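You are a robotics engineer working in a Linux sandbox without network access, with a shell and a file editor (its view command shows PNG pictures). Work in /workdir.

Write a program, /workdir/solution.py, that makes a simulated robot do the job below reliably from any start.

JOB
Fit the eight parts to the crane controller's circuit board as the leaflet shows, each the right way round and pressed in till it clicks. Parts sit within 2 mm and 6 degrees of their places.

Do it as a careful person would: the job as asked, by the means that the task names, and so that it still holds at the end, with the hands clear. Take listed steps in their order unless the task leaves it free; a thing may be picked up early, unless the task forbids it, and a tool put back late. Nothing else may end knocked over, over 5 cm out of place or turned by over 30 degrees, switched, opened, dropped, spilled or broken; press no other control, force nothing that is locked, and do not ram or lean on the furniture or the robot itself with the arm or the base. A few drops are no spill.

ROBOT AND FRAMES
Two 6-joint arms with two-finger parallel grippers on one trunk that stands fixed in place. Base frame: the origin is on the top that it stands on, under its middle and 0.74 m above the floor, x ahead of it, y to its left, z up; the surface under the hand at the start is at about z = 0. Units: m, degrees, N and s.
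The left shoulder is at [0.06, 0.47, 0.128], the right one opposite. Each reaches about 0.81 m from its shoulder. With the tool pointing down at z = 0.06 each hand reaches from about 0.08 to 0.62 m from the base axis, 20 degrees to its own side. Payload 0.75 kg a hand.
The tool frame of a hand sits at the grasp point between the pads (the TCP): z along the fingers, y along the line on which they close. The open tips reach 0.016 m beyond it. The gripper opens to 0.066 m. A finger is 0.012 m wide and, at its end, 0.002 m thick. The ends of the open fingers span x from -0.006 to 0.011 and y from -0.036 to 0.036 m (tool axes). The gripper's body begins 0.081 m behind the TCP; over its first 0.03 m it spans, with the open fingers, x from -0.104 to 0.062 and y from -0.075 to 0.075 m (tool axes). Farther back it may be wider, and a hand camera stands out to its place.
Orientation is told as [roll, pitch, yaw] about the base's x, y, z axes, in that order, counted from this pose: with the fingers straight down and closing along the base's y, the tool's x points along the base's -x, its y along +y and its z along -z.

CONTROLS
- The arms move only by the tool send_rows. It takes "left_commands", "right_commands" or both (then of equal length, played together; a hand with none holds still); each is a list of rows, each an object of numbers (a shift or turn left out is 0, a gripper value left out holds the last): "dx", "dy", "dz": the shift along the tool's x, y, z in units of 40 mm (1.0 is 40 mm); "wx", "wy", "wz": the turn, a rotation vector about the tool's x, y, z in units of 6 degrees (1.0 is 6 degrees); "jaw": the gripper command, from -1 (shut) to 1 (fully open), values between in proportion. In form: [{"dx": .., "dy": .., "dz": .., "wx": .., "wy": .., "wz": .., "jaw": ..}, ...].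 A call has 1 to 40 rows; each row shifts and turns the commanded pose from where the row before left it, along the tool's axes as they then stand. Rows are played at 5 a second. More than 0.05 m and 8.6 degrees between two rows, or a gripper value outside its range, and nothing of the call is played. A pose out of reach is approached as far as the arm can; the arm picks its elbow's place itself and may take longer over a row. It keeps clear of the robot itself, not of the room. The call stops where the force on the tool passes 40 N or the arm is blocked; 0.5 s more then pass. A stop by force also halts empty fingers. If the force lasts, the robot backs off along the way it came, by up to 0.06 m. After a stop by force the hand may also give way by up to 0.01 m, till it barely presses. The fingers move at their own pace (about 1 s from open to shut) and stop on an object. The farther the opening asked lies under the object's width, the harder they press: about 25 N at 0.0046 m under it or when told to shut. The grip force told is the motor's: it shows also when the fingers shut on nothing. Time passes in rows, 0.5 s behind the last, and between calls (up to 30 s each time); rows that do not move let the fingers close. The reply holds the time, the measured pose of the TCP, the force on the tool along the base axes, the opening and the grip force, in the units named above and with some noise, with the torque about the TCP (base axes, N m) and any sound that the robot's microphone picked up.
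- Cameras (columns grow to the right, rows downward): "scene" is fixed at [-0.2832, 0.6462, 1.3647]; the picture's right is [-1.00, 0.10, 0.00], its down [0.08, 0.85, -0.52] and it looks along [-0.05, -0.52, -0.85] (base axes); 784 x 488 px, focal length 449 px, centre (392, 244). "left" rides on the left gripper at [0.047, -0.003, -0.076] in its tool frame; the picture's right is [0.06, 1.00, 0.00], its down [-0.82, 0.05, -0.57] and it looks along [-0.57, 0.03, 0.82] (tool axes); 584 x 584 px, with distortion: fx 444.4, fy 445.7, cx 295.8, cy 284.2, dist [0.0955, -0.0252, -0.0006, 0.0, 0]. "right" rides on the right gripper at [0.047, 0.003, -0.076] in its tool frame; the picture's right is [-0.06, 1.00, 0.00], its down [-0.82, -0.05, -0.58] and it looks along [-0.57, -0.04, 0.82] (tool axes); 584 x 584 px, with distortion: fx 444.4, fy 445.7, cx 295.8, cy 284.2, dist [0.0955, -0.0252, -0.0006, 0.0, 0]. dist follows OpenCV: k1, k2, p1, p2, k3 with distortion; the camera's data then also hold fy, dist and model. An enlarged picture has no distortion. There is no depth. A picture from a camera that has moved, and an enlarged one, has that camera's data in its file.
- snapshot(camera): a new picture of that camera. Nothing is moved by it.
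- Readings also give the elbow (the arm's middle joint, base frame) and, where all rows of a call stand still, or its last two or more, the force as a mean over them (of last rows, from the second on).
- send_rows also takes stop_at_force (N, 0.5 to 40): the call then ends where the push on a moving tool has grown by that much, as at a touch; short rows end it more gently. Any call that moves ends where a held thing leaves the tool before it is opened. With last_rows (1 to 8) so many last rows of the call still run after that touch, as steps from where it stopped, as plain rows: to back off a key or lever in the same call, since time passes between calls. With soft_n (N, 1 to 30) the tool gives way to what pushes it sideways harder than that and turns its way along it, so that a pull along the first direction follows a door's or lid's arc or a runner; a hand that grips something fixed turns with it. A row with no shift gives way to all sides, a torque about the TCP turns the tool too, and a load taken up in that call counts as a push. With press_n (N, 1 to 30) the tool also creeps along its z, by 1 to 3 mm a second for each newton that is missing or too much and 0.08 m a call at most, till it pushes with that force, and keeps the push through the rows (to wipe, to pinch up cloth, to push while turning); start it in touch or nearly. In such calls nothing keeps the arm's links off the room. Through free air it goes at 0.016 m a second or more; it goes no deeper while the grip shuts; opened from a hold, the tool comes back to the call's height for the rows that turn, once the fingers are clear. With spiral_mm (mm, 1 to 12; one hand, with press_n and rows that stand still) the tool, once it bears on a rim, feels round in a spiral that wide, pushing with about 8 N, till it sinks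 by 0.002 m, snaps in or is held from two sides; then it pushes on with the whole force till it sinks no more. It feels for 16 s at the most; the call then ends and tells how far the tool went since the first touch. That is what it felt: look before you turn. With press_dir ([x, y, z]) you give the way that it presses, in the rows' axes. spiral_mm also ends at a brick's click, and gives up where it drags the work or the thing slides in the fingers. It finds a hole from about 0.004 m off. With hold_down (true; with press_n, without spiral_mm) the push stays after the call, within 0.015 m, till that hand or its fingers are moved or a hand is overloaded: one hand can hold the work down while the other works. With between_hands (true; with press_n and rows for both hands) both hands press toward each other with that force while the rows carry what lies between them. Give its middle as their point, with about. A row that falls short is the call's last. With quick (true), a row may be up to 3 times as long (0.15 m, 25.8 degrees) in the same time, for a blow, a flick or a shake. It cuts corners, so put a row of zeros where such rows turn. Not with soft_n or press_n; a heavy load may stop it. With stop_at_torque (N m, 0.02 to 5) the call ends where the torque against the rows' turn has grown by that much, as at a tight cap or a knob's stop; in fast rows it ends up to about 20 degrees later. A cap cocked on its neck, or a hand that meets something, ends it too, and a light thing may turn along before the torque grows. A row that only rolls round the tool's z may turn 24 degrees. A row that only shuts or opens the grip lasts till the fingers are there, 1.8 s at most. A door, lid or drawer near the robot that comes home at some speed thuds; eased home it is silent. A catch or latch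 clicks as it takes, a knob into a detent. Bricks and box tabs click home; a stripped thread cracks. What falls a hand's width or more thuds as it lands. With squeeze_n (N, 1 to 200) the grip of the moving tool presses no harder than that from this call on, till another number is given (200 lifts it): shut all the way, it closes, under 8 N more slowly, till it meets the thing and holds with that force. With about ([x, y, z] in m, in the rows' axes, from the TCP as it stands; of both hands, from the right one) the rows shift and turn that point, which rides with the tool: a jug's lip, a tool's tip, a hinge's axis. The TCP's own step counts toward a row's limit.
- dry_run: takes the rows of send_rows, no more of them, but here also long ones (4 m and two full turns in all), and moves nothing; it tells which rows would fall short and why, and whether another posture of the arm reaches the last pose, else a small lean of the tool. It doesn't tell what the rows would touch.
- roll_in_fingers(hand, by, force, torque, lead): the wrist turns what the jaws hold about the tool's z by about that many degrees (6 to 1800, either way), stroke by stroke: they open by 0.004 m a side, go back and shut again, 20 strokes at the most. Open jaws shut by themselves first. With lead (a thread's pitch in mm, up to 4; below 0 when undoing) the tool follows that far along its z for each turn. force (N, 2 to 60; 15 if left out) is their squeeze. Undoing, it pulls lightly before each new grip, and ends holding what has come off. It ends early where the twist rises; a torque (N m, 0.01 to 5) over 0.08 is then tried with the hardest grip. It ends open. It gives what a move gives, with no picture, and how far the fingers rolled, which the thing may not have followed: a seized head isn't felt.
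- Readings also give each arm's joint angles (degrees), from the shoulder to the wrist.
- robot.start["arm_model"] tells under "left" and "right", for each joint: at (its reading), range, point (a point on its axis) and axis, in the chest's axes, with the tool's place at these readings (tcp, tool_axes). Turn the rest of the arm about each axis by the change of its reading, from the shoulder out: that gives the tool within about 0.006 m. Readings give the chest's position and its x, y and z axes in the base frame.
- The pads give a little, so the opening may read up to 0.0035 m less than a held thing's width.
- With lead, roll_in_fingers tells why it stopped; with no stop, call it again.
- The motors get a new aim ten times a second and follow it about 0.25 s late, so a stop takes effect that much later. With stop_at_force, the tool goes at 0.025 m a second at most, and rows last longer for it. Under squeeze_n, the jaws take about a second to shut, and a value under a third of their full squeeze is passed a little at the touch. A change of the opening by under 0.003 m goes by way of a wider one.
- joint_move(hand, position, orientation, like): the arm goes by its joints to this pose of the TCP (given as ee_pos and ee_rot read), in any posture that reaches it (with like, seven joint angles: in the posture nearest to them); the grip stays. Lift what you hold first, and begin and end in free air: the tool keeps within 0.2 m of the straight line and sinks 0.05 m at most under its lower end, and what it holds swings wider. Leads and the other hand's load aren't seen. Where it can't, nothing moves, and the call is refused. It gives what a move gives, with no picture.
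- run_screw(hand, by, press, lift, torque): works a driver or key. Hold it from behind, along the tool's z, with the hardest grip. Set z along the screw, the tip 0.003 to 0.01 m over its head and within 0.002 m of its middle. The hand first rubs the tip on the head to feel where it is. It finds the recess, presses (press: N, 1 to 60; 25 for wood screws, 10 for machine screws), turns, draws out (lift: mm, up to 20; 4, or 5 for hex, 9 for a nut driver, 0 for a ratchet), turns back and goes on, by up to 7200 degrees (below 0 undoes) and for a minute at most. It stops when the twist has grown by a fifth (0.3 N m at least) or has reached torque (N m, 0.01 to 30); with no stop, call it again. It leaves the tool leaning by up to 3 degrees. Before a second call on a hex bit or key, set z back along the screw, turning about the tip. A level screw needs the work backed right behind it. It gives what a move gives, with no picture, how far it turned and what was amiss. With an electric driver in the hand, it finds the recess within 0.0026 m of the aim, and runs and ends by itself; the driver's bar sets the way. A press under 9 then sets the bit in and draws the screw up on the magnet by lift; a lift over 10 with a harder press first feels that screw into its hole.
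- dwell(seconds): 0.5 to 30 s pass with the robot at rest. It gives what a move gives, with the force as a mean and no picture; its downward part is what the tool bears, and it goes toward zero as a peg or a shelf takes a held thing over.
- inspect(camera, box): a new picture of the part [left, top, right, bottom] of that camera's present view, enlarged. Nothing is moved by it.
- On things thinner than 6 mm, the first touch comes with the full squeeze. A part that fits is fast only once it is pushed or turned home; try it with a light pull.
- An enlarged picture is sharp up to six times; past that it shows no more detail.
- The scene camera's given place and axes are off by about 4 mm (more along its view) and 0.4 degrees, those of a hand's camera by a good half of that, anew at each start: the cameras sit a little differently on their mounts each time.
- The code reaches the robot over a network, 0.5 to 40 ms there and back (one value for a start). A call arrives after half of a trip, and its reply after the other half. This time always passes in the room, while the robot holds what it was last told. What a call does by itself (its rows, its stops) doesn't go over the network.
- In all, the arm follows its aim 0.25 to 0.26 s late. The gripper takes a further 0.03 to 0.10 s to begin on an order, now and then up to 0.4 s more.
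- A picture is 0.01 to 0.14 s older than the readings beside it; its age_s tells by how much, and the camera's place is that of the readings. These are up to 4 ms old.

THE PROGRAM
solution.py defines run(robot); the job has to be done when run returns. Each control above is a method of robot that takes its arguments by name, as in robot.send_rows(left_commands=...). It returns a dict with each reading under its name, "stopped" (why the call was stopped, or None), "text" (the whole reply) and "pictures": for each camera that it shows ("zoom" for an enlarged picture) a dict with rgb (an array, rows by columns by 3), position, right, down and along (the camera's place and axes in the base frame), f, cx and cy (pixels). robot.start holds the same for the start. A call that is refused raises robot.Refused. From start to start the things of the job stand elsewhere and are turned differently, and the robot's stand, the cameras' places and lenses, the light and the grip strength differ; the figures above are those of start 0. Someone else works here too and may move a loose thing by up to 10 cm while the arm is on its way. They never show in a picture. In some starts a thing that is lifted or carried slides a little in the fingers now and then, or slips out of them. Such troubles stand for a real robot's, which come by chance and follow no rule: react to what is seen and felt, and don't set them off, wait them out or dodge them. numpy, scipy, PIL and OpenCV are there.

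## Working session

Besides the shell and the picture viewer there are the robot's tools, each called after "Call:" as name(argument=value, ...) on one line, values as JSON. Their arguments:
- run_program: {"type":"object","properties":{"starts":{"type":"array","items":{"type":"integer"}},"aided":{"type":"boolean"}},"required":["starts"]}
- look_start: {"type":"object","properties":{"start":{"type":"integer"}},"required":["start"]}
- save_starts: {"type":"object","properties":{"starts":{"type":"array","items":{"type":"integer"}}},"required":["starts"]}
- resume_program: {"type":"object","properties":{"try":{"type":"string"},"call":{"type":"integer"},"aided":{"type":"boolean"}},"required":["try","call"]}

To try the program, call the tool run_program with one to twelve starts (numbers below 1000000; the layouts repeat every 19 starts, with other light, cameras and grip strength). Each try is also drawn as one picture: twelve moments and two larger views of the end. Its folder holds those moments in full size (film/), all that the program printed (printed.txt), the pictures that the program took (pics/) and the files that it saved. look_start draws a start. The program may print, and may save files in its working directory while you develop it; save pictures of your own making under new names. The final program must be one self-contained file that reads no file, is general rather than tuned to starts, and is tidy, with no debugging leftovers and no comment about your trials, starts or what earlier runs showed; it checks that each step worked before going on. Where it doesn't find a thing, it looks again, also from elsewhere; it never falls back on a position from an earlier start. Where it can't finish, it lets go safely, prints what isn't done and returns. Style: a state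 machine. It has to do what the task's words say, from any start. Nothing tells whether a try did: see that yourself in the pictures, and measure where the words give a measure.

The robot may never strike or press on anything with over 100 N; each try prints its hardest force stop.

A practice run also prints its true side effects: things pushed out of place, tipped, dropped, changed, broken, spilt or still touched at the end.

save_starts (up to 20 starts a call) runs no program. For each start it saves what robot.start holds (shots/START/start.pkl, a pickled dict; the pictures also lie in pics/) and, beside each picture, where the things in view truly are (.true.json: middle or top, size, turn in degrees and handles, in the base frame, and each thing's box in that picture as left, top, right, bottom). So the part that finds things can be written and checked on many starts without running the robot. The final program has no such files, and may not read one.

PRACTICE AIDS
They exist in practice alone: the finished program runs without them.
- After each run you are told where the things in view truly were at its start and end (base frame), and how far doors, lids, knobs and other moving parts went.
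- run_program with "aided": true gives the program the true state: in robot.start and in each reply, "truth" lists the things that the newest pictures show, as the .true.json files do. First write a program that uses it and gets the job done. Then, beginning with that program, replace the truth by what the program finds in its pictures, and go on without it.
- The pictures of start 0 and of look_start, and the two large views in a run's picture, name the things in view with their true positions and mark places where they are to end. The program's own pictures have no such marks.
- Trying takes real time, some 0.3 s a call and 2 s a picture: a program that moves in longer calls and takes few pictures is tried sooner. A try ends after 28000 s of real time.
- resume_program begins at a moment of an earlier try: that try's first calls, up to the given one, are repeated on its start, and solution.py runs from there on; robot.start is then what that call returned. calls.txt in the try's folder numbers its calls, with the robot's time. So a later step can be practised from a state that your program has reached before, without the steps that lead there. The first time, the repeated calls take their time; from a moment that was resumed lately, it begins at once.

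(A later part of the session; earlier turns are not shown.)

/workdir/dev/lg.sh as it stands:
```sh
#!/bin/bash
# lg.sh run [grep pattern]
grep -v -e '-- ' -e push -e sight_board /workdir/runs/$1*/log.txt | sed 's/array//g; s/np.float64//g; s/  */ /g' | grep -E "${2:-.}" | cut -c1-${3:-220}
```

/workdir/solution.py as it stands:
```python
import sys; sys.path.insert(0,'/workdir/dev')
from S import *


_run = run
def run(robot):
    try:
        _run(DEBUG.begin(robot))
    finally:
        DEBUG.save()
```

```bash
cd /workdir; grep -n TROUBLE runs/019_start2/log.txt; dev/lg.sh 019_start2 . 170 | awk '/TROUBLE/{f=1} {a[NR]=$0} f&&!n{n=NR} END{for(i=n-12;i<n+14;i++)print a[i]}'; for s in 4 7 8 9; do echo == $s; dev/lg.sh 019_start$s 'checked' 120 | tail -8 | awk '{printf "%s %s | ",$4,$5}'; echo; dev/lg.sh 019_start$s 'short|BUG|memory' 150; done
```

```text
220:[318 480s] TROUBLE the motor driver is not to be seen in its slot 
[281 439s] held 0.81 292.52 [ 0.12 -0.18 -0.54 0.21 -0.3 0.74]
[284 445s] held 0.65 254.50 [ 0.25 1.16 0.13 0.33 -0.13 -0.27]
[284 445s] board 0.46 495 [-0.05 -0.11 0.15 -0.06 2.02 -0.93]
[292 456s] dipped [-0.61 0.37 -0.3 -7.15 -2.3 6.6 ] [ 3.5 -16.8 3. ] None
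[294 457s] held 0.66 243.34 [-0.19 -0.64 -0.04 -0.27 0.06 0.27]
[294 457s] board 0.47 586 [ 0.03 0.03 0.01 -1.01 1.8 -0.7 ]
[302 468s] dipped [ 0.1 -0.55 0.84 8.39 4.17 3.72] [ 3.8 -13. 1.2] None
[314 476s] held 0.65 263.33 [ 1.63 -0.24 0.07 -0.07 -0.57 -0.49]
[314 476s] board 0.46 409 [ 0.12 0.04 0.01 -1.36 1.47 -0.52]
[314 476s] pressed [-1.57 -0.97 0.73 9.94 -3.82 -0.26]
[318 480s] board 0.51 691 [ 0.05 -0.11 0.04 -1.36 1.57 -1.03]
[318 480s] checked motor 0.14 [ 1.14 0.8 0.97 0.38 0.15 -4.09] False ('motor ', ([221., -89., 37.]), -90.0, 0)
[318 480s] TROUBLE the motor driver is not to be seen in its slot 
[326 496s] candidates red [228. -98.] 0.30 black [ 210. -158.] 0.17 black [ 362. -335.] 0.12 black [265. -50.] 0.10 black [218. -58.] 0.09 black [ 408. -498.] 0.08 black 
[330 502s] seen [('motor ', 307, 39, 0.62)] (([220., -89., 37.]), -89, 0, 'low 25.2') TRUE ('motor ', ([221., -89., 37.]), -90.0, 0)
[330 502s] plan motor driver right fits width 14 29 slant 0 0 
[332 510s] relocated 0.70 481.45 [-0.04 -0.32 0.05 -0.07 -0.4 0.13]
[336 515s] reach [-0.26 0.81 0.1 ] [0.4 1.9 3.8]
[337 516s] gripped 13.10 14
[339 518s] held 0.78 364.56 [-0.1 -1.21 0.05 -0.21 0.35 0.17]
[342 520s] held 0.65 257.87 [-0.11 1.84 0.17 0.54 -0.03 0.07]
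[342 520s] board 0.43 546 [-0.1 -0.1 0.06 -0.64 -0.67 0.03]
[350 531s] dipped [ 0.29 0.23 0.22 -1.76 0.31 6.33] [-0.3 0.7 14.2] None
[352 533s] held 0.62 254.67 [ 0.09 -0.17 -0.01 -0.09 -0.03 0.16]
[352 533s] board 0.42 604 [-0.03 -0.04 0.06 -0.59 -0.48 -0.04]
[357 539s] dipped [ 0.11 0.07 0.09 0.39 -0.15 1.54] [0.8 1.7 2.5] None
== 4
proce 0.77 | displ 0.70 | motor 0.71 | motor 0.85 | relay 0.75 | termi 0.70 | cartr 0.54 | speed 0.69 | 
[403 656s] memory 412 cpu 111.18
== 7
proce 0.79 | displ 0.72 | motor 0.71 | motor 0.87 | relay 0.76 | termi 0.64 | cartr 0.57 | speed 0.66 | 
[471 756s] memory 417 cpu 132.47
== 8
proce 0.74 | displ 0.68 | motor 0.67 | motor 0.82 | relay 0.74 | termi 0.68 | cartr 0.53 | speed 0.66 | 
[502 726s] memory 411 cpu 115.81
== 9
displ 0.68 | motor 0.68 | motor 0.83 | relay 0.72 | termi 0.73 | cartr 0.00 | speed 0.70 | cartr 0.71 | 
[365 580s] memory 406 cpu 96.16
```

```bash
cd /workdir && ls && wc -l src/*.py && cat dev/build.py && ls runs | tail -20 && df -h . | tail -1
```

```text
dev
pics
runs
shots
solution.py
src
start0
v
   160 src/a_geom.py
   174 src/b_model.py
   291 src/c_vision.py
   310 src/d_arm.py
   215 src/e_parts.py
   263 src/f_room.py
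   253 src/g_plan.py
   481 src/h_job.py
  2147 total
"""build.py dev [extra.py] | final"""
import glob,sys
mode=sys.argv[1] if len(sys.argv)>1 else 'dev'
text=''.join(open(f).read() for f in sorted(glob.glob('/workdir/src/*.py')))
dev=text.replace('import itertools\n',"import itertools\nimport sys; sys.path.insert(0,'/workdir/dev'); import dbg as DEBUG\n",1)
open('/workdir/dev/S.py','w').write(dev)
if mode=='final': open('/workdir/solution.py','w').write(''.join(l for l in text.splitlines(True) if '#DBG' not in l))
elif mode=='dev': open('/workdir/solution.py','w').write("import sys; sys.path.insert(0,'/workdir/dev')\nfrom S import *\n"+(open(sys.argv[2]).read() if len(sys.argv)>2 else ''))
014_start34
014_start35
014_start36
014_start37
015_start7
016_start0
016_start6
017_start0
017_start1
017_start14
017_start3
017_start7
017_start8
018_start7
019_start15
019_start2
019_start4
019_start7
019_start8
019_start9
/dev/vda        252G  3.1G   79G   4% /
```

```bash
cd /workdir && cat src/h_job.py
```

```text
# ---------------------------------------------------------------- the job

PATIENCE = 12


class Job:
    """The state machine. Each state is a method that returns the next one.

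    thing: what is being examined or handled. held: its pose in the tool frame while it is gripped.
    venture: the tool pose that is being tried, to be shunned if that goes wrong.
    last_seen: a place round which a lost part is to be looked for.
    """

    def __init__(self, robot):
        self.robot, self.room = robot, Room()
        self.arms = [Arm(robot, side) for side in ("right", "left")]
        self.active, self.parked = self.arms[0], set()
        self.candidates, self.blanks, self.last_seen = [], [], None
        self.scans = self.searches = self.reviews = 0
        self.setbacks = self.turns = self.misses = self.presses = 0
        self.slot = self.thing = self.plan = self.held = self.seat = self.venture = None
        self.aim = np.zeros(3)

    # -- getting about

    def move(self, arm, goal, pace=40.0):
        """Goes to these joint angles by a clear way, and backs off if it is stopped."""
        load = None if self.held is None else carry(self.held, self.slot.kind.hull)
        path = [arm.q] + route(self.room, arm, goal, self.room.blocks(), load)
        try:
            arm.follow(path[1:], pace, rest=1)
        except Trouble:
            detours = [norm(a - arm.q) + norm(b - arm.q) - norm(b - a) for a, b in zip(path, path[1:])]
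            back = path[np.argmin(detours)] - arm.q
            arm.follow([arm.q + back * 8 / max(np.abs(back).max(), 8)], 15.0)
            raise

    def park(self, arm):
        if arm not in self.parked:
            self.move(arm, arm.solve(pose(DOWN, [200, np.copysign(400, arm.pivots[0, 1]), 250]))[0])
            self.parked.add(arm)

    def travel(self, arm, goal, pace=40.0):
        for other in self.arms:
            if other is not arm:
                self.park(other)
        self.active = arm
        self.parked.discard(arm)
        self.move(arm, goal, pace)

    def go_look(self, arms, point, bearing, leans, distances, keep_from=()):
        """Brings the first of these arms that can do it to look at a point, and returns that arm."""
        for arm in arms * 2:
            q = viewpoint(self.room, arm, point, bearing, leans, distances, keep_from)
            if q is not None:
                arm.asked = OPEN
                try:
                    self.travel(arm, q)
                    return arm
                except Trouble as trouble:
                    print("Setback:", trouble)
                    DEBUG.say("TROUBLE", trouble)  #DBG
                    self.room.failures.append(arm.forward(q))
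        return None

    def arms_for(self, point):
        return sorted(self.arms, key=lambda arm: norm(point - arm.pivots[1]) - 120 * (arm is self.active))

    # -- looking

    def sight_board(self, arm, picture, search):
        """Finds the board in a picture and calibrates the arms by it. Tells if it was found."""
        room = self.room
        starts = ([] if room.board is None else [room.board]) + (board_guesses(picture) if search else [])
        fit = max((Fit(room.board_shape, [picture], start).by_edges(9, 6, 4, 2, 1) for start in starts),
                  key=lambda tried: tried.support)
        DEBUG.note("board", pose=fit.pose, quality=fit.quality, count=fit.count)  #DBG
        DEBUG.say("sight_board", fit.quality, fit.count)  #DBG
        if fit.quality < 0.32 or fit.count < 500:
            return False
        arm.note_sighting(picture, fit)
        if room.board is None:
            room.board = pose(spin(heading(fit.pose[:3, 0]) * Z), [*fit.pose[:2, 3], BOARD_HEIGHT])
        room.board = calibrate(self.arms, room.board, False)
        room.refresh()
        return True

    def scan(self, points, turns):
        """Wide pictures of these places, each by the nearer arm, turned so far from straight out."""
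        pictures = []
        for point, turn in itertools.product(points, turns):
            arms = sorted(self.arms, key=lambda arm: norm(point - arm.pivots[1]))
            arm = self.go_look(arms, point, heading(point - arms[0].pivots[1]) + turn, (-10, 0, -20), (330, 300))
            if arm:
                pictures.append(arm.snapshot())
                DEBUG.note("survey", scan=self.scans)  #DBG
        self.scans += 1
        return pictures

    def take_candidates(self, pictures, near=None):
        found = [new for new in find_things(pictures, self.room)
                 if all(norm(new.point - thing.point) > thing.kind.radius + 6 for thing in self.room.things)]
        for new in found:
            new.merit *= 0.3 ** sum(norm(new.point - blank) < 25 for blank in self.blanks)
            if near is not None:
                new.merit *= 1 + 3 * np.exp(-(norm((new.point - near)[:2]) / 70) ** 2)
        found += [old for old in self.candidates if all(
            norm(old.point - new.point) > 25 or new.merit < old.merit / 4 for new in found)]
        self.candidates = sorted(found, key=lambda thing: -thing.merit)
        DEBUG.say("candidates", *["%s %s %.2f" % (t.kind.colour, t.point.round()[:2], t.merit) for t in self.candidates[:11]])  #DBG

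    def wanted(self, kinds, examined=False):
        """How many parts of these kinds are neither fitted nor known (nor examined)."""
        return (sum(slot.kind in kinds and not slot.filled for slot in self.room.slots)
                - sum(thing.kind in kinds and (thing.pose is not None or not examined)
                      for thing in self.room.things))

    def study(self, thing):
        """What a thing is and how it lies, seen from two sides or more. None if it is no part."""
        kinds = [kind for kind in look_alikes(thing.kind) if self.wanted([kind], True) > 0]
        arms, point, pictures, bearings, best = self.arms_for(thing.point), thing.point, [], [], None
        while kinds and len(pictures) < 4:
            if best is None:
                arm = self.go_look(arms, point, None, (15, 5, 25, -10), (170, 200, 150), bearings)
            else:
                side = heading(best.pose[:3, 1]) + 180 * (len(pictures) % 2)
                arm = self.go_look(arms, point, side, (25, 15, 5), (140, 170))
            if arm is None:
                break
            arms = [arm]
            pictures.append(arm.close_up(point, thing.kind.radius + 28))
            bearings.append(heading(pictures[-1].camera[:3, 2]))
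            if len(pictures) > 1:
                seen = [recognise(kind, pictures[-3:], point, self.room) for kind in kinds]
                likeliest = max(seen, key=lambda sighting: sighting.merit)
                DEBUG.sighted(seen, likeliest, thing, self, pictures, kinds)  #DBG
                if likeliest.merit < 110 or likeliest.quality < 0.45:
                    break
                best, kinds, point = likeliest, [likeliest.kind], carry(likeliest.pose, likeliest.kind.centre)
                if best.lead > (25 if len(pictures) == 2 else 12):
                    break
        return best

    def sight_held(self, picture):
        """Finds the part between the fingers."""
        arm, kind = self.plan.arm, self.slot.kind
        if not -4.5 < arm.width - self.plan.width < 2:
            raise Trouble(f"the {kind.name} is not gripped as meant")
        seen = relocate(kind, picture, arm.tool @ self.held, (2, 8, 2, 3, 0.7, 3), arm.tool[:3, :3])
        DEBUG.note("part", kind=kind.name, pose=seen.pose, quality=seen.quality, expected=arm.tool @ self.held, what="held")  #DBG
        DEBUG.say("held", seen.quality, seen.merit, step_between(self.held, inv(arm.tool) @ seen.pose))  #DBG
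        if seen.quality < 0.3:
            raise Trouble(f"the {kind.name} is not to be seen in the hand")
        self.held = inv(arm.tool) @ seen.pose

    def sight_seat(self, picture, seat):
        """Where a picture, with the part on or over its slot, shows that seat to be."""
        room = self.room
        fit = Fit(room.board_shape, [picture], room.board, (0.3, 0.3, 0.6, 3, 3, 3))
        fit.by_edges(4, 2.5, 1.5, 0.8, 0.5)
        DEBUG.note("hover", pose=fit.pose, quality=fit.quality, count=fit.count, filled=[s.filled for s in room.slots])  #DBG
        DEBUG.say("board", fit.quality, fit.count, step_between(seat, fit.pose @ inv(room.board) @ seat))  #DBG
        if fit.quality < 0.3:
            raise Trouble("the board is not to be seen")
        return fit.pose @ inv(room.board) @ seat

    def measure(self):
        """Finds, in one picture, the part in the hand and its seat."""
        arm = self.plan.arm
        picture = arm.snapshot()
        self.sight_held(picture)
        self.seat = self.sight_seat(picture.without([carry(arm.tool @ self.held, self.slot.kind.hull)]),
                                    self.plan.goal)

    def off_seat(self):
        """The turn and shift by which the part in the hand is off its seat."""
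        return step_between(self.seat, self.plan.arm.tool @ self.held)

    def sight_fitted(self, kind, picture, seat):
        """The turn and shift by which a part is off this seat. None if it is not in that slot."""
        seen = relocate(kind, picture, seat, (3, 3, 2, 0.7, 0.7, 3))
        off = step_between(seat, seen.pose)
        DEBUG.note("part", kind=kind.name, pose=seen.pose, quality=seen.quality, expected=seat, what="check")  #DBG
        DEBUG.say("checked", kind.name[:5], seen.quality, off, self.slot and self.slot.clicked, DEBUG.true_near("", seat[:3, 3]))  #DBG
        return off if seen.quality > 0.3 and norm(off[3:5]) < 2.5 else None

    def bear_down(self, arm, clicks):
        """Presses harder step by step till after a click."""
        further = 0
        for _ in range(10):
            further += arm.clicks > clicks
            arm.push(-3.5 * Z)
            DEBUG.say("push", arm.tool[:3, 3], arm.force, arm.reply.get("heard"))  #DBG
            if further > 1 or arm.force[2] > 30:
                break
        arm.relax()
        self.slot.clicked |= arm.clicks > clicks

    # -- states

    def start(self):
        for arm in self.arms:
            picture = Picture(self.robot.start["pictures"][arm.side], np.eye(4))
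            arm.plain_mount = finger_mount(picture, arm.plain_mount, arm.width)[0]
        return self.find_board

    def find_board(self):
        for y, bearing in ((-60, 40), (100, 60), (-220, 20), (-60, 120), (100, 120)):
            arm = self.go_look(self.arms[:1], np.array([240.0, y, 25]), bearing, (0,), (330, 300))
            if arm and self.sight_board(arm, arm.snapshot(), True):
                return self.calibrate_arms
        return self.finish

    def calibrate_arms(self):
        for arm in self.arms:
            out, pictures = heading(self.room.board[:3, 3] - arm.pivots[1]), []
            for turn, lean, distance in ((0, -15, 300), (70, 10, 270), (140, -10, 220), (0, 15, 200),
                                         (-70, 0, 240), (-140, -10, 220)):
                if self.go_look([arm], self.room.board[:3, 3], out + turn, (lean, 0), (distance, 270)):
                    pictures.append(arm.snapshot())
                    self.sight_board(arm, pictures[-1], len(arm.sightings) < 3)
            arm.gains = arm.gains * white_balance(pictures)
            DEBUG.say(arm.side, len(arm.sightings), arm.errors, arm.gains, self.room.board[:3, 3])  #DBG
        return self.survey

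    def survey(self):
        room = self.room
        places = [(-90, -130), (-90, 130), (-270, 130), (-270, -130), (90, -130), (90, 130), (270, 130), (270, -130)]
        pictures = self.scan(carry(room.board, np.c_[places, np.zeros(8)]), [(0, 70, -70, 140)[self.scans % 4]])
        if room.leaflet is None:
            room.leaflet, room.cloths = find_leaflet(pictures, room.board), find_cloths(pictures, room)
            room.refresh()
        self.take_candidates(pictures)
        return self.take_stock

    def search(self):
        """Looks round the place where a part was last seen, and failing that over the whole table."""
        if self.last_seen is None:
            self.searches += 1
            return self.survey if self.searches < 6 else self.finish
        point, self.last_seen = self.last_seen, None
        self.take_candidates(self.scan([point], (-80, 0, 80)), point)
        return self.take_stock

    def take_stock(self):
        """Goes on to examine a thing, to search for one, or to fit the next part."""
        room = self.room
        self.slot = next((slot for slot in room.slots if not slot.filled), None)
        if self.slot is None:
            return self.review if self.reviews < 2 else self.finish
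        if self.last_seen is not None:
            return self.search
        for thing in list(self.candidates):
            if self.wanted(look_alikes(thing.kind)) > 0 and thing.merit > 0.05 / (1 + self.searches):
                room.things.append(thing)
                self.candidates.remove(thing)
        unknown = [thing for thing in room.things if thing.pose is None]
        if unknown:
            self.thing = min(unknown, key=lambda thing: norm(thing.point - self.active.pivots[1]))
            return self.examine
        at_hand = any(thing.kind is self.slot.kind for thing in room.things)
        return self.choose if at_hand and (self.wanted(KINDS) <= 0 or self.scans > 2) else self.search

    def examine(self):
        thing, seen = self.thing, self.study(self.thing)
        if seen:
            thing.kind = seen.kind
            leeway = 1 if self.room.over_board(seen.pose[:3, 3]) > 0 else 6
            thing.settle(shift(-np.clip(self.room.hovering(seen.kind, seen.pose), -leeway, leeway) * Z) @ seen.pose)
            plan, thing.put_by = thing.put_by, None
            if plan and moves_to_stand(thing.pose[2, :3]) > moves_to_stand(plan.resting[2, :3]):
                self.room.vain.append(plan.goal[2, :3])
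        else:
            self.room.things.remove(thing)
            self.blanks.append(thing.point)
            self.last_seen = thing.point if thing.merit > 0.4 else None
        return self.take_stock

    def choose(self):
        things = [thing for thing in self.room.things if thing.kind is self.slot.kind]
        seat = self.room.board @ self.slot.seat
        for thing in things if self.slot.clicked else []:
            if norm(thing.pose[:3, 3] - seat[:3, 3]) < 5 and thing.kind.apart(thing.pose[:3, :3], seat[:3, :3]) < 10:
                self.room.things.remove(thing)
                return self.tick_off
        self.slot.clicked = False
        self.thing = min(things, key=lambda thing: angle(thing.pose[:3, 2], Z))
        self.plan = choose_plan(self.room, self.arms, self.thing, self.slot)
        self.turns += 1
        if self.turns > 2 * PATIENCE:
            return self.finish
        if self.plan is None:
            raise Trouble(f"there is no way to take the {self.slot.kind.name}")
        DEBUG.planned(self)  #DBG
        DEBUG.checkpoint(self)  #DBG
        return self.pick

    def pick(self):
        plan, arm, thing, kind = self.plan, self.plan.arm, self.thing, self.thing.kind
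        arm.asked, self.venture = plan.opening, plan.start @ plan.grasp
        self.travel(arm, arm.solve(plan.start @ plan.grasp @ shift(-BACK * Z))[0])
        seen = relocate(kind, arm.close_up(thing.point, kind.radius + 22), plan.start, (1.5, 1.5, 4, 5, 5, 5))
        moved = step_between(plan.start, seen.pose, kind.centre)
        DEBUG.note("part", kind=kind.name, pose=seen.pose, quality=seen.quality, expected=plan.start, what="pick")  #DBG
        DEBUG.say("relocated", seen.quality, seen.merit, moved)  #DBG
        if seen.quality < 0.4 or norm(moved) > 14:
            self.venture = self.venture if seen.quality > 0.25 else None
            raise Trouble(f"the {kind.name} is not where it was")
        goal = seen.pose @ plan.grasp
        for tolerance in (1.3, 1.8, 2.4):
            miss = arm.dip(goal, -BACK * goal[:3, 2], 0.8)[3:] @ goal[:3, :3]
            DEBUG.say("reach", miss, arm.force)  #DBG
            if norm(miss * [1, 0.5, 0.8]) < tolerance:
                break
        if norm(miss) > 6:
            raise Trouble(f"the fingers don't get round the {kind.name}")
        arm.grip(0)
        DEBUG.say("gripped", arm.width, plan.width)  #DBG
        held = inv(arm.tool) @ seen.pose
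        self.held = shift(-carry(held, carry(plan.grasp, TIP))[1] * Y) @ held
        self.room.things.remove(thing)
        arm.slide(35 * Z)
        self.sight_held(arm.close_up(carry(arm.tool @ self.held, kind.centre), kind.radius + 14))
        self.venture = None
        return self.line_up if plan.fits else self.put_down

    def put_down(self):
        plan, arm, kind = self.plan, self.plan.arm, self.slot.kind
        self.venture = plan.goal @ inv(self.held)
        self.travel(arm, arm.solve(shift(30 * Z) @ self.venture)[0], 25.0)
        miss = arm.dip(shift(-4 * Z) @ self.venture, 34 * Z, 3.0, False)
        DEBUG.say("down", miss, arm.force)  #DBG
        if miss[5] < 2.5:
            arm.push(-4 * Z)
        arm.relax()
        self.held, self.venture, self.thing = None, None, Thing(kind, carry(plan.resting, kind.centre))
        self.thing.put_by = plan
        self.room.things.append(self.thing)
        arm.grip(min(plan.width + 12, OPEN))
        arm.slide(BACK * unit(0.3 * Z - arm.tool[:3, 2]))
        return self.take_stock

    def line_up(self):
        """Brings the part over its slot and sees exactly how it hangs there."""
        plan, arm = self.plan, self.plan.arm
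        hover = shift((self.slot.mouth + 10) * Z) @ plan.goal @ inv(self.held)
        self.travel(arm, arm.solve(shift(30 * Z) @ hover)[0], 25.0)
        arm.dip(hover, 30 * Z, 1.5)
        self.measure()
        self.aim, self.misses = np.zeros(3), 0
        return self.insert

    def insert(self):
        """Lowers the part into its slot and presses it home. Tries again if it lands beside it."""
        arm, slot, clicks = self.plan.arm, self.slot, self.plan.arm.clicks
        tool = self.plan.goal @ inv(self.held)
        if (self.misses > 5 or angle(tool[:3, 2], -Z) > 16 or arm.solve(tool, arm.q)[1] < 3
                or self.room.clearance(tool, arm.width, self.room.fixed) < -3):
            raise Trouble(f"the {slot.kind.name} doesn't go in as it is held")
        arm.dip(shift(self.aim + (slot.mouth - 5) * Z) @ self.seat @ inv(self.held), 30 * Z, 0.35, False)
        off = self.off_seat()
        DEBUG.say("dipped", off, arm.force, arm.reply.get("heard"))  #DBG
        if norm(off[3:5]) < 1.6 or off[5] < slot.mouth - 1.8:
            self.bear_down(arm, clicks)
            if not slot.clicked:
                self.measure()
                DEBUG.say("pressed", self.off_seat())  #DBG
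            if slot.clicked or self.off_seat()[5] < 1.2:
                return self.let_go
        self.misses += 1
        self.aim[:2] -= 0.6 * np.clip(off[3:5], -2, 2)
        arm.slide((slot.mouth + 8) * Z)
        self.measure()
        return self.insert

    def let_go(self):
        arm, self.held, self.presses = self.plan.arm, None, 0
        self.last_seen = self.seat[:3, 3]
        arm.grip(self.plan.width + 9)
        arm.slide(36 * Z)
        return self.check

    def check(self):
        """Sees that the part sits in its slot."""
        arm, slot = self.plan.arm, self.slot
        arm.grip(OPEN)
        picture = arm.snapshot()
        self.seat = self.sight_seat(picture.without([carry(self.plan.goal, slot.kind.hull)], 4), self.plan.goal)
        off = self.sight_fitted(slot.kind, picture, self.seat)
        if off is None:
            raise Trouble(f"the {slot.kind.name} is not to be seen in its slot")
        if self.presses < 2 and (not slot.clicked or off[5] > 1.0 or norm(off[:2]) > 3.5):
            return self.press
        if not slot.clicked and off[5] > 1.5:
            raise Trouble(f"the {slot.kind.name} doesn't go home")
        return self.tick_off

    def press(self):
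        """Presses on a part that stands in its slot, with the shut fingertips."""
        arm, kind, clicks = self.plan.arm, self.slot.kind, self.plan.arm.clicks
        self.presses += 1
        rot = align(arm.tool[:3, 2], -Z) @ arm.tool[:3, :3]
        arm.grip(0)
        arm.dip(pose(rot, carry(self.seat, (kind.top - 3) * Z) - rot @ TIP), 30 * Z, 0.8, False)
        self.bear_down(arm, clicks)
        arm.slide(26 * Z)
        return self.check

    def tick_off(self):
        self.slot.filled, self.last_seen = True, None
        self.room.failures, self.room.vain = [], []
        self.room.refresh()
        self.searches = self.setbacks = self.turns = 0
        return self.take_stock

    def review(self):
        """Looks over the finished board, and opens again each step whose part doesn't show there."""
        room, doubtful = self.room, self.room.slots
        middle, self.reviews = room.board[:3, 3], self.reviews + 1
        for bearing in (0, 90, -90):
            arm = doubtful and self.go_look(self.arms_for(middle), middle, bearing, (-15, -5, 5), (200, 230))
            if arm:
                picture = arm.close_up(middle, 100)
                board = self.sight_seat(picture, room.board)
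                doubtful = [slot for slot in doubtful
                            if self.sight_fitted(slot.kind, picture, board @ slot.seat) is None]
        for slot in doubtful:
            slot.filled = False
            room.things.append(Thing(slot.kind, carry(room.board @ slot.seat, slot.kind.centre)))
        room.refresh()
        return self.take_stock if doubtful else self.finish

    def recover(self):
        """After a setback: puts down what is in the hand, backs off, and forgets how the part lay."""
        arm, room = self.active, self.room
        if self.venture is not None:
            room.failures.append(self.venture)
            self.venture = None
        if self.held is not None and arm.width > 5 and self.setbacks < PATIENCE + 3:
            arm.slide(20 * Z)
            plan = Plan(arm, arm.tool @ self.held, inv(self.held), arm.width + 1, arm.width + 12, 0)
            self.plan = Planner(room, [arm], None, self.slot, 2.0).laying(plan)
            if self.plan:
                return self.put_down
            arm.slide(-room.distance(carry(plan.start, self.slot.kind.hull), room.blocks(), 90).min() * Z)
        if self.held is not None:
            self.held, self.last_seen = None, arm.tool[:3, 3] * [1, 1, 0] + 20 * Z
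            arm.grip(max(arm.width + 10, 30))
        elif self.thing in room.things:
            self.thing.pose = None
        if arm.tool[2, 3] < 90:
            arm.slide(40 * unit(Z - arm.tool[:3, 2]))
        if self.setbacks > PATIENCE:
            return self.finish
        if room.board is None or any(not arm.sightings for arm in self.arms):
            return self.find_board
        return self.take_stock if self.scans else self.survey

    def finish(self):
        for arm in sorted(self.arms, key=lambda arm: arm is not self.active):
            arm.asked = OPEN
            self.park(arm)
        return None


def run(robot):
    job = Job(robot)
    state = job.start
    job, state = DEBUG.resume(job, state)  #DBG
    while state and job.setbacks < PATIENCE + 6:
        DEBUG.say("--", state.__name__)  #DBG
        try:
            state = state()
        except Exception as trouble:
            print("Setback:", trouble)
            DEBUG.trouble(trouble, Trouble)  #DBG
            job.setbacks, state = job.setbacks + 1, job.recover
    undone = [slot.kind.name for slot in job.room.slots if not slot.filled]
    print("Not fitted: " + ", ".join(undone) if undone else "All eight parts are fitted.")
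```

```bash
cd /workdir && cat src/a_geom.py src/b_model.py
```

```text
"""Fits the eight parts to the crane controller's circuit board.

Lengths are in mm, angles in degrees, and poses are 4 x 4 matrices in the base frame unless
their name says otherwise. The hand cameras find the board and the parts by laying solid
models over their pictures; the same sightings calibrate the arms. The state machine is Job.
"""
import copy
import itertools

import cv2
import numpy as np
from scipy.fft import irfft2, rfft2
from scipy.optimize import least_squares
from scipy.spatial import ConvexHull
from scipy.spatial.transform import Rotation

# ---------------------------------------------------------------- geometry

X, Y, Z = np.eye(3)
DOWN = np.diag([-1.0, 1.0, -1.0])


def pose(rot=np.eye(3), pos=(0, 0, 0)):
    rot, pos = np.asarray(rot, float), np.asarray(pos, float)
    out = np.zeros(np.broadcast_shapes(rot.shape[:-2], pos.shape[:-1]) + (4, 4))
    out[..., :3, :3], out[..., :3, 3], out[..., 3, 3] = rot, pos, 1
    return out


def shift(pos):
    return pose(pos=pos)


inv = np.linalg.inv
norm = np.linalg.norm


def unit(v):
    return v / np.maximum(norm(v, axis=-1, keepdims=True), 1e-12)


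def carry(m, points):
    """The points, given in the frame m, in the frame that m is given in."""
    return points @ m[:3, :3].T + m[:3, 3]


def carry_each(poses, points):
    return points @ np.swapaxes(poses[..., :3, :3], -1, -2) + poses[..., None, :3, 3]


def spin(vector):
    """Rotation matrices from rotation vectors."""
    vector = np.asarray(vector, float)
    flat = Rotation.from_rotvec(vector.reshape(-1, 3), degrees=True).as_matrix()
    return flat.reshape(vector.shape + (3,))


def spin_of(rot):
    flat = Rotation.from_matrix(rot.reshape(-1, 3, 3)).as_rotvec(degrees=True)
    return flat.reshape(rot.shape[:-1])


def angle(a, b):
    return np.degrees(np.arccos(np.clip((unit(a) * unit(b)).sum(-1), -1, 1)))


def align(a, b):
    """The least rotation that takes the direction a to b."""
    axis = np.cross(a, b)
    if norm(axis) < 1e-9:
        axis = np.cross(a, [0.3, 0.5, 0.8])
    return spin(unit(axis) * angle(a, b))


def wrap(degrees):
    return (degrees + 180) % 360 - 180


def heading(v):
    return np.degrees(np.arctan2(v[..., 1], v[..., 0]))


def nudge(m, step, centre=(0, 0, 0)):
    """The pose m turned by step[:3] about its point `centre` and shifted by step[3:]."""
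    pivot, rot = carry(m, np.asarray(centre, float)), spin(step[:3])
    return pose(rot, pivot + step[3:] - rot @ pivot) @ m


def step_between(a, b, centre=(0, 0, 0)):
    """The step by which nudge takes the pose a to b."""
    centre = np.asarray(centre, float)
    return np.r_[spin_of(b[:3, :3] @ a[:3, :3].T), carry(b, centre) - carry(a, centre)]


def between(a, b, count):
    """Poses along the straight line from a (left out) to b."""
    step = step_between(a, b)
    return np.array([nudge(a, step * k / count) for k in range(1, count + 1)])


def ring(count):
    a = np.arange(count) * 2 * np.pi / count
    return np.c_[np.cos(a), np.sin(a)]


def box(x, y, length, width, low, high, material, chamfer=0):
    """A solid is the hull of some corners, with a material. The chamfer is at the foot."""
    layers = [(high, 0)] + ([(low + chamfer, 0), (low, chamfer)] if chamfer else [(low, 0)])
    return np.array([(x + a * (length / 2 - cut), y + b * (width / 2 - cut), z)
                     for z, cut in layers for a in (-1, 1) for b in (-1, 1)]), material


def cylinder(x, y, diameter, low, high, material, sides=12, chamfer=0):
    """The chamfer is at the top."""
    layers = [(low, 0)] + ([(high - chamfer, 0), (high, chamfer)] if chamfer else [(high, 0)])
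    return np.vstack([np.c_[ring(sides) * (diameter / 2 - cut) + [x, y], np.full(sides, z)]
                      for z, cut in layers]), material


def planes_of(corners):
    planes = ConvexHull(corners).equations
    return planes[np.unique(planes.round(5), axis=0, return_index=True)[1]]


class Shape:
    """Convex solids, with points spread along their edges."""

    def __init__(self, solids, spacing):
        self.solids = solids
        self.planes = [planes_of(corners) for corners, _ in solids]
        self.material = np.array([material for _, material in solids] + ["ground"])
        self.corners = np.vstack([corners for corners, _ in solids])
        self.centre = (self.corners.min(0) + self.corners.max(0)) / 2
        self.radius = norm(self.corners - self.centre, axis=1).max()
        points, along = [], []
        for corners, _ in solids:
            hull = ConvexHull(corners)
            for i, neighbours in enumerate(hull.neighbors):
                for j in neighbours[neighbours > i]:
                    if hull.equations[i, :3] @ hull.equations[j, :3] < 0.9999:
                        a, b = corners[np.intersect1d(hull.simplices[i], hull.simplices[j])]
                        count = max(1, round(norm(b - a) / spacing))
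                        points += [a + (b - a) * (k + 0.5) / count for k in range(count)]
                        along += [b - a] * count
        self.points, self.along = np.array(points), unit(np.array(along))

    def cast(self, eye, rays):
        """Depth, solid (-1 for none) and face normal of what each ray meets first."""
        depth, solid = np.full(len(rays), np.inf), np.full(len(rays), -1)
        normal = np.zeros((len(rays), 3))
        for k, planes in enumerate(self.planes):
            slope = planes[:, :3] @ rays.T
            slope[slope == 0] = 1e-12
            reach = -(planes[:, :3] @ eye + planes[:, 3])[:, None] / slope
            entries = np.where(slope < 0, reach, -np.inf)
            entry, leave = entries.max(0), np.where(slope > 0, reach, np.inf).min(0)
            hit = np.flatnonzero((entry < leave) & (entry < depth) & (entry > 0))
            depth[hit], solid[hit] = entry[hit], k
            normal[hit] = planes[entries[:, hit].argmax(0), :3]
        return depth, solid, normal


# ---------------------------------------------------------------- the kit

# The board's frame lies on the middle of its top, x along it toward the power socket.
# A part's frame lies under its middle, with the board's axes once it is fitted.
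BOARD_HEIGHT = 24.6
WOOD_HEIGHT = 14.0
SOCKET_HEIGHT = 6.75


def headers(row, long, short, height=11.0):
    return [box(0, row, long, 5, 0, height, "black", 1.2),
            box(0, -row, short, 5, 0, height, "black", 1.2)]


def socket(x, y, length, width, wall=1.6):
    return ([box(x, y + s * (width - wall) / 2, length, wall, 0, SOCKET_HEIGHT, "black")
             for s in (-1, 1)] +
            [box(x + s * (length - wall) / 2, y, wall, width - 2 * wall, 0, SOCKET_HEIGHT, "black")
             for s in (-1, 1)])


def header_sockets(x, y, row, long, short):
    return socket(x, y + row, long + 4.2, 9.2) + socket(x, y - row, short + 4.2, 9.2)


def power_socket(y):
    walls = [(65.35, 67.2, -12.15, 12.15), (67.2, 76.85, 10.3, 12.15), (67.2, 76.85, -12.15, -10.3),
             (76.85, 79.1, 2.8, 12.15), (76.85, 79.1, -12.15, -2.8), (79.1, 81, -12.15, 12.15)]
    return [box((a + b) / 2, y + (c + d) / 2, b - a, d - c, 0, SOCKET_HEIGHT, "green")
            for a, b, c, d in walls]


BOARD_SOLIDS = (
    [box(0, 0, 180, 110, -1.6, 0, "board"), box(0, 0, 194.2, 122.3, -10.6, -8.5, "metal")]
    + header_sockets(-55, -26, 10.5, 40, 26) + header_sockets(-55, 28, 10.5, 26, 16)
    + header_sockets(0, 28, 8.5, 20, 10) + header_sockets(0, -26, 8.5, 20, 10)
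    + header_sockets(38, 28, 7, 14, 8) + power_socket(28) + socket(72, -26, 16.3, 19.3, 1.7)
    + [box(38, -26, 13.7, 13.7, 0, 6.9, "metal"), cylinder(38, -26, 6, 6.9, 17.6, "shaft", 12, 1.5)]
    + [cylinder(a * 85.2, b * 50.1, 5.3, 0, 1.3, "metal", 10) for a in (-1, 1) for b in (-1, 1)]
    + [box(-78 + 9 * k, -3, 3.4, 1.8, 0, 0.2, "black") for k in range(18)])


class Kind(Shape):
    """A kind of part.

    colour: the material that it is told by. weight: its centre of gravity.
    twins: by how many turns about its z it looks and fits the same (0 for all).
    holds: for turning it over, (closing axis, width, x or y across, z) of places to pinch.
    grips: for fitting it, (closing axis, width, height of the fingertips).
    """

    def __init__(self, name, solids, colour, weight, holds, grips, twins=1):
        super().__init__(solids, 1.0)
        self.name, self.colour, self.weight = name, colour, np.array(weight, float)
        self.holds, self.grips, self.twins = holds, grips, twins
        self.materials = sorted(set(self.material[:-1]))
        self.marked = [m for m in self.materials if m not in ("metal", "white")]
        self.hull = self.corners[ConvexHull(self.corners).vertices]
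        self.faces, self.top = planes_of(self.hull), self.corners[:, 2].max()
        self.outlines = None

    def come_to_rest(self, rot):
        """The rotation that the part, let go on the table, rolls into."""
        gaps = -(self.faces[:, :3] @ self.weight + self.faces[:, 3])
        for _ in range(8):
            under = self.faces[(self.faces[:, :3] @ -rot[2] / gaps).argmax(), :3]
            if under @ -rot[2] > 1 - 1e-9:
                break
            rot = align(rot @ under, -Z) @ rot
        return rot

    def apart(self, a, b):
        """The angle between two rotations of the part, as far as it shows."""
        d = a.T @ b
        if self.twins == 0:
            return angle(d[2], Z)
        trace = max(np.trace(d), 2 * d[2, 2] - np.trace(d)) if self.twins == 2 else np.trace(d)
        return np.degrees(np.arccos(np.clip((trace - 1) / 2, -1, 1)))


SCREWS = (-7.7, -2.57, 2.57, 7.7)
PROCESSOR = Kind(
    "processor module",
    headers(10.5, 40, 26) + [
        box(0, 0, 51.7, 25.8, 11, 12.6, "blue"), box(6.1, 0, 19.7, 15.8, 12.6, 15.8, "metal"),
        box(-11, 0, 5.8, 5.8, 12.6, 13.4, "black"), box(-22.5, 0, 7, 8, 12.6, 15.5, "metal")],
    "blue", (0, 0.5, 9.5),
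    holds=[(1, 26, u, 7.5) for u in (-7, 0, 7)] + [(0, 52, u, 11.8) for u in (-5, 0, 5)],
    grips=[(1, 26, 8.8)])
DISPLAY = Kind(
    "display module",
    headers(10.5, 26, 16) + [
        box(0, 0, 33.7, 25.8, 11, 12.6, "slate"), box(0, 0, 31, 16, 12.6, 20, "white"),
        box(0, 0, 29.8, 13.8, 20, 20.15, "black")],
    "black", (0, 0.3, 12.5),
    holds=[(1, 26, 0, 8), (0, 34, 0, 11.8)],
    grips=[(1, 26, 8.8), (0, 31, 15.0)])
DRIVER = Kind(
    "motor driver",
    headers(8.5, 20, 10) + [box(0, 0, 21.8, 21.8, 11, 12.6, "red"), box(0, 0, 13.9, 13.9, 12.6, 15.4, "metal")]
    + [box(3.2 * k, 0, 1.2, 14, 15.4, 24, "metal") for k in range(-2, 3)],
    "red", (0, 0.5, 13),
    holds=[(1, 22, 0, 9.5), (0, 22, 0, 11.8)],
    grips=[(1, 22, 8.8), (0, 14, 16.0)])
RELAY = Kind(
    "relay",
    headers(7.1, 14, 8, 8.3) + [box(0, 0, 16.6, 20.6, 8.3, 26.9, "orange")],
    "orange", (0, 0, 16.5),
    holds=[(1, 21, 0, 17), (0, 17, 0, 17)],
    grips=[(1, 21, 14.5), (0, 17, 14.5)])
PLUG = Kind(
    "terminal plug",
    [box(0, 0, 8.8, 19.8, 0, 8.2, "green", 1), box(5.6, 0, 2.4, 5, 0.9, 8.2, "green"),
     box(0, 0, 15.7, 21.6, 8.2, 21.8, "green")]
    + [cylinder(-2, y, 3.6, 21.8, 22.5, "metal", 8) for y in SCREWS]
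    + [box(7.95, y, 0.2, 3.3, 12.1, 16.4, "black") for y in SCREWS],
    "green", (0, 0, 12.5),
    holds=[(1, 22, 0, 14), (0, 16, 0, 14)],
    grips=[(1, 22, 12.0), (0, 16, 12.0)])
FUSE = Kind(
    "cartridge fuse",
    [box(0, 0, 11.7, 14.7, 0.1, 20.3, "rose", 1), box(0, 0, 12.8, 15.7, 20.3, 22, "white"),
     box(0, 0, 2, 10, 22, 22.3, "metal")],
    "rose", (0, 0, 11.3),
    holds=[(1, 15, 0, 11), (0, 12, 0, 11)],
    grips=[(1, 15, 12.0), (0, 12, 12.0)], twins=2)
KNOB = Kind(
    "speed knob",
    [cylinder(0, 0, 19.9, 0, 14.6, "yellow", 24), cylinder(0, 0, 14.8, 14.6, 15, "black", 16),
     cylinder(0, 0, 6.4, -0.05, 0, "hole")],
    "yellow", (0, 0, 7.6),
    holds=[(1, 20, 0, 7.5)],
    grips=[(1, 20, 5.0)], twins=0)
KINDS = (PROCESSOR, DISPLAY, DRIVER, RELAY, PLUG, FUSE, KNOB)


def look_alikes(kind):
    """The kinds that can't be told from this one by their colour alone, itself included."""
    return next((family for family in ((DRIVER, FUSE), (RELAY, KNOB)) if kind in family), (kind,))


class Slot:
    """A place on the board. `mouth` is how far above its seat the part begins to enter."""

    def __init__(self, kind, x, y, z=0.4, mouth=SOCKET_HEIGHT - 0.4):
        self.kind, self.seat, self.mouth = kind, shift([x, y, z]), mouth
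        self.clicked = self.filled = False


def leaflet_steps():
    return [Slot(PROCESSOR, -55, -26), Slot(DISPLAY, -55, 28), Slot(DRIVER, 0, 28),
            Slot(DRIVER, 0, -26), Slot(RELAY, 38, 28), Slot(PLUG, 72, 28), Slot(FUSE, 72, -26),
            Slot(KNOB, 38, -26, 8.6, 9.0)]


# ---------------------------------------------------------------- the gripper

TIP = np.array([3.3, 0.0, 16.0])
# Sections through a finger: z, least and greatest x, inner and outer y beyond half the opening.
FINGER = np.array([[16, -1.6, 8.3, -0.1, 1.6], [-14, -12.6, 14.4, 2.95, 14.1],
                   [-38, -26, 24, 4, 26], [-70, -28, 28, 4, 45]])


def finger_section(k, width, side):
    z, left, right, inner, outer = FINGER[k]
    return np.array([(x, side * (width / 2 + y), z)
                     for x, y in ((left, inner), (right, inner), (right, outer), (left, outer))])


def finger_solids(width):
    return [np.vstack([finger_section(k, width, side), finger_section(k + 1, width, side)])
            for side in (-1, 1) for k in range(len(FINGER) - 1)]
```

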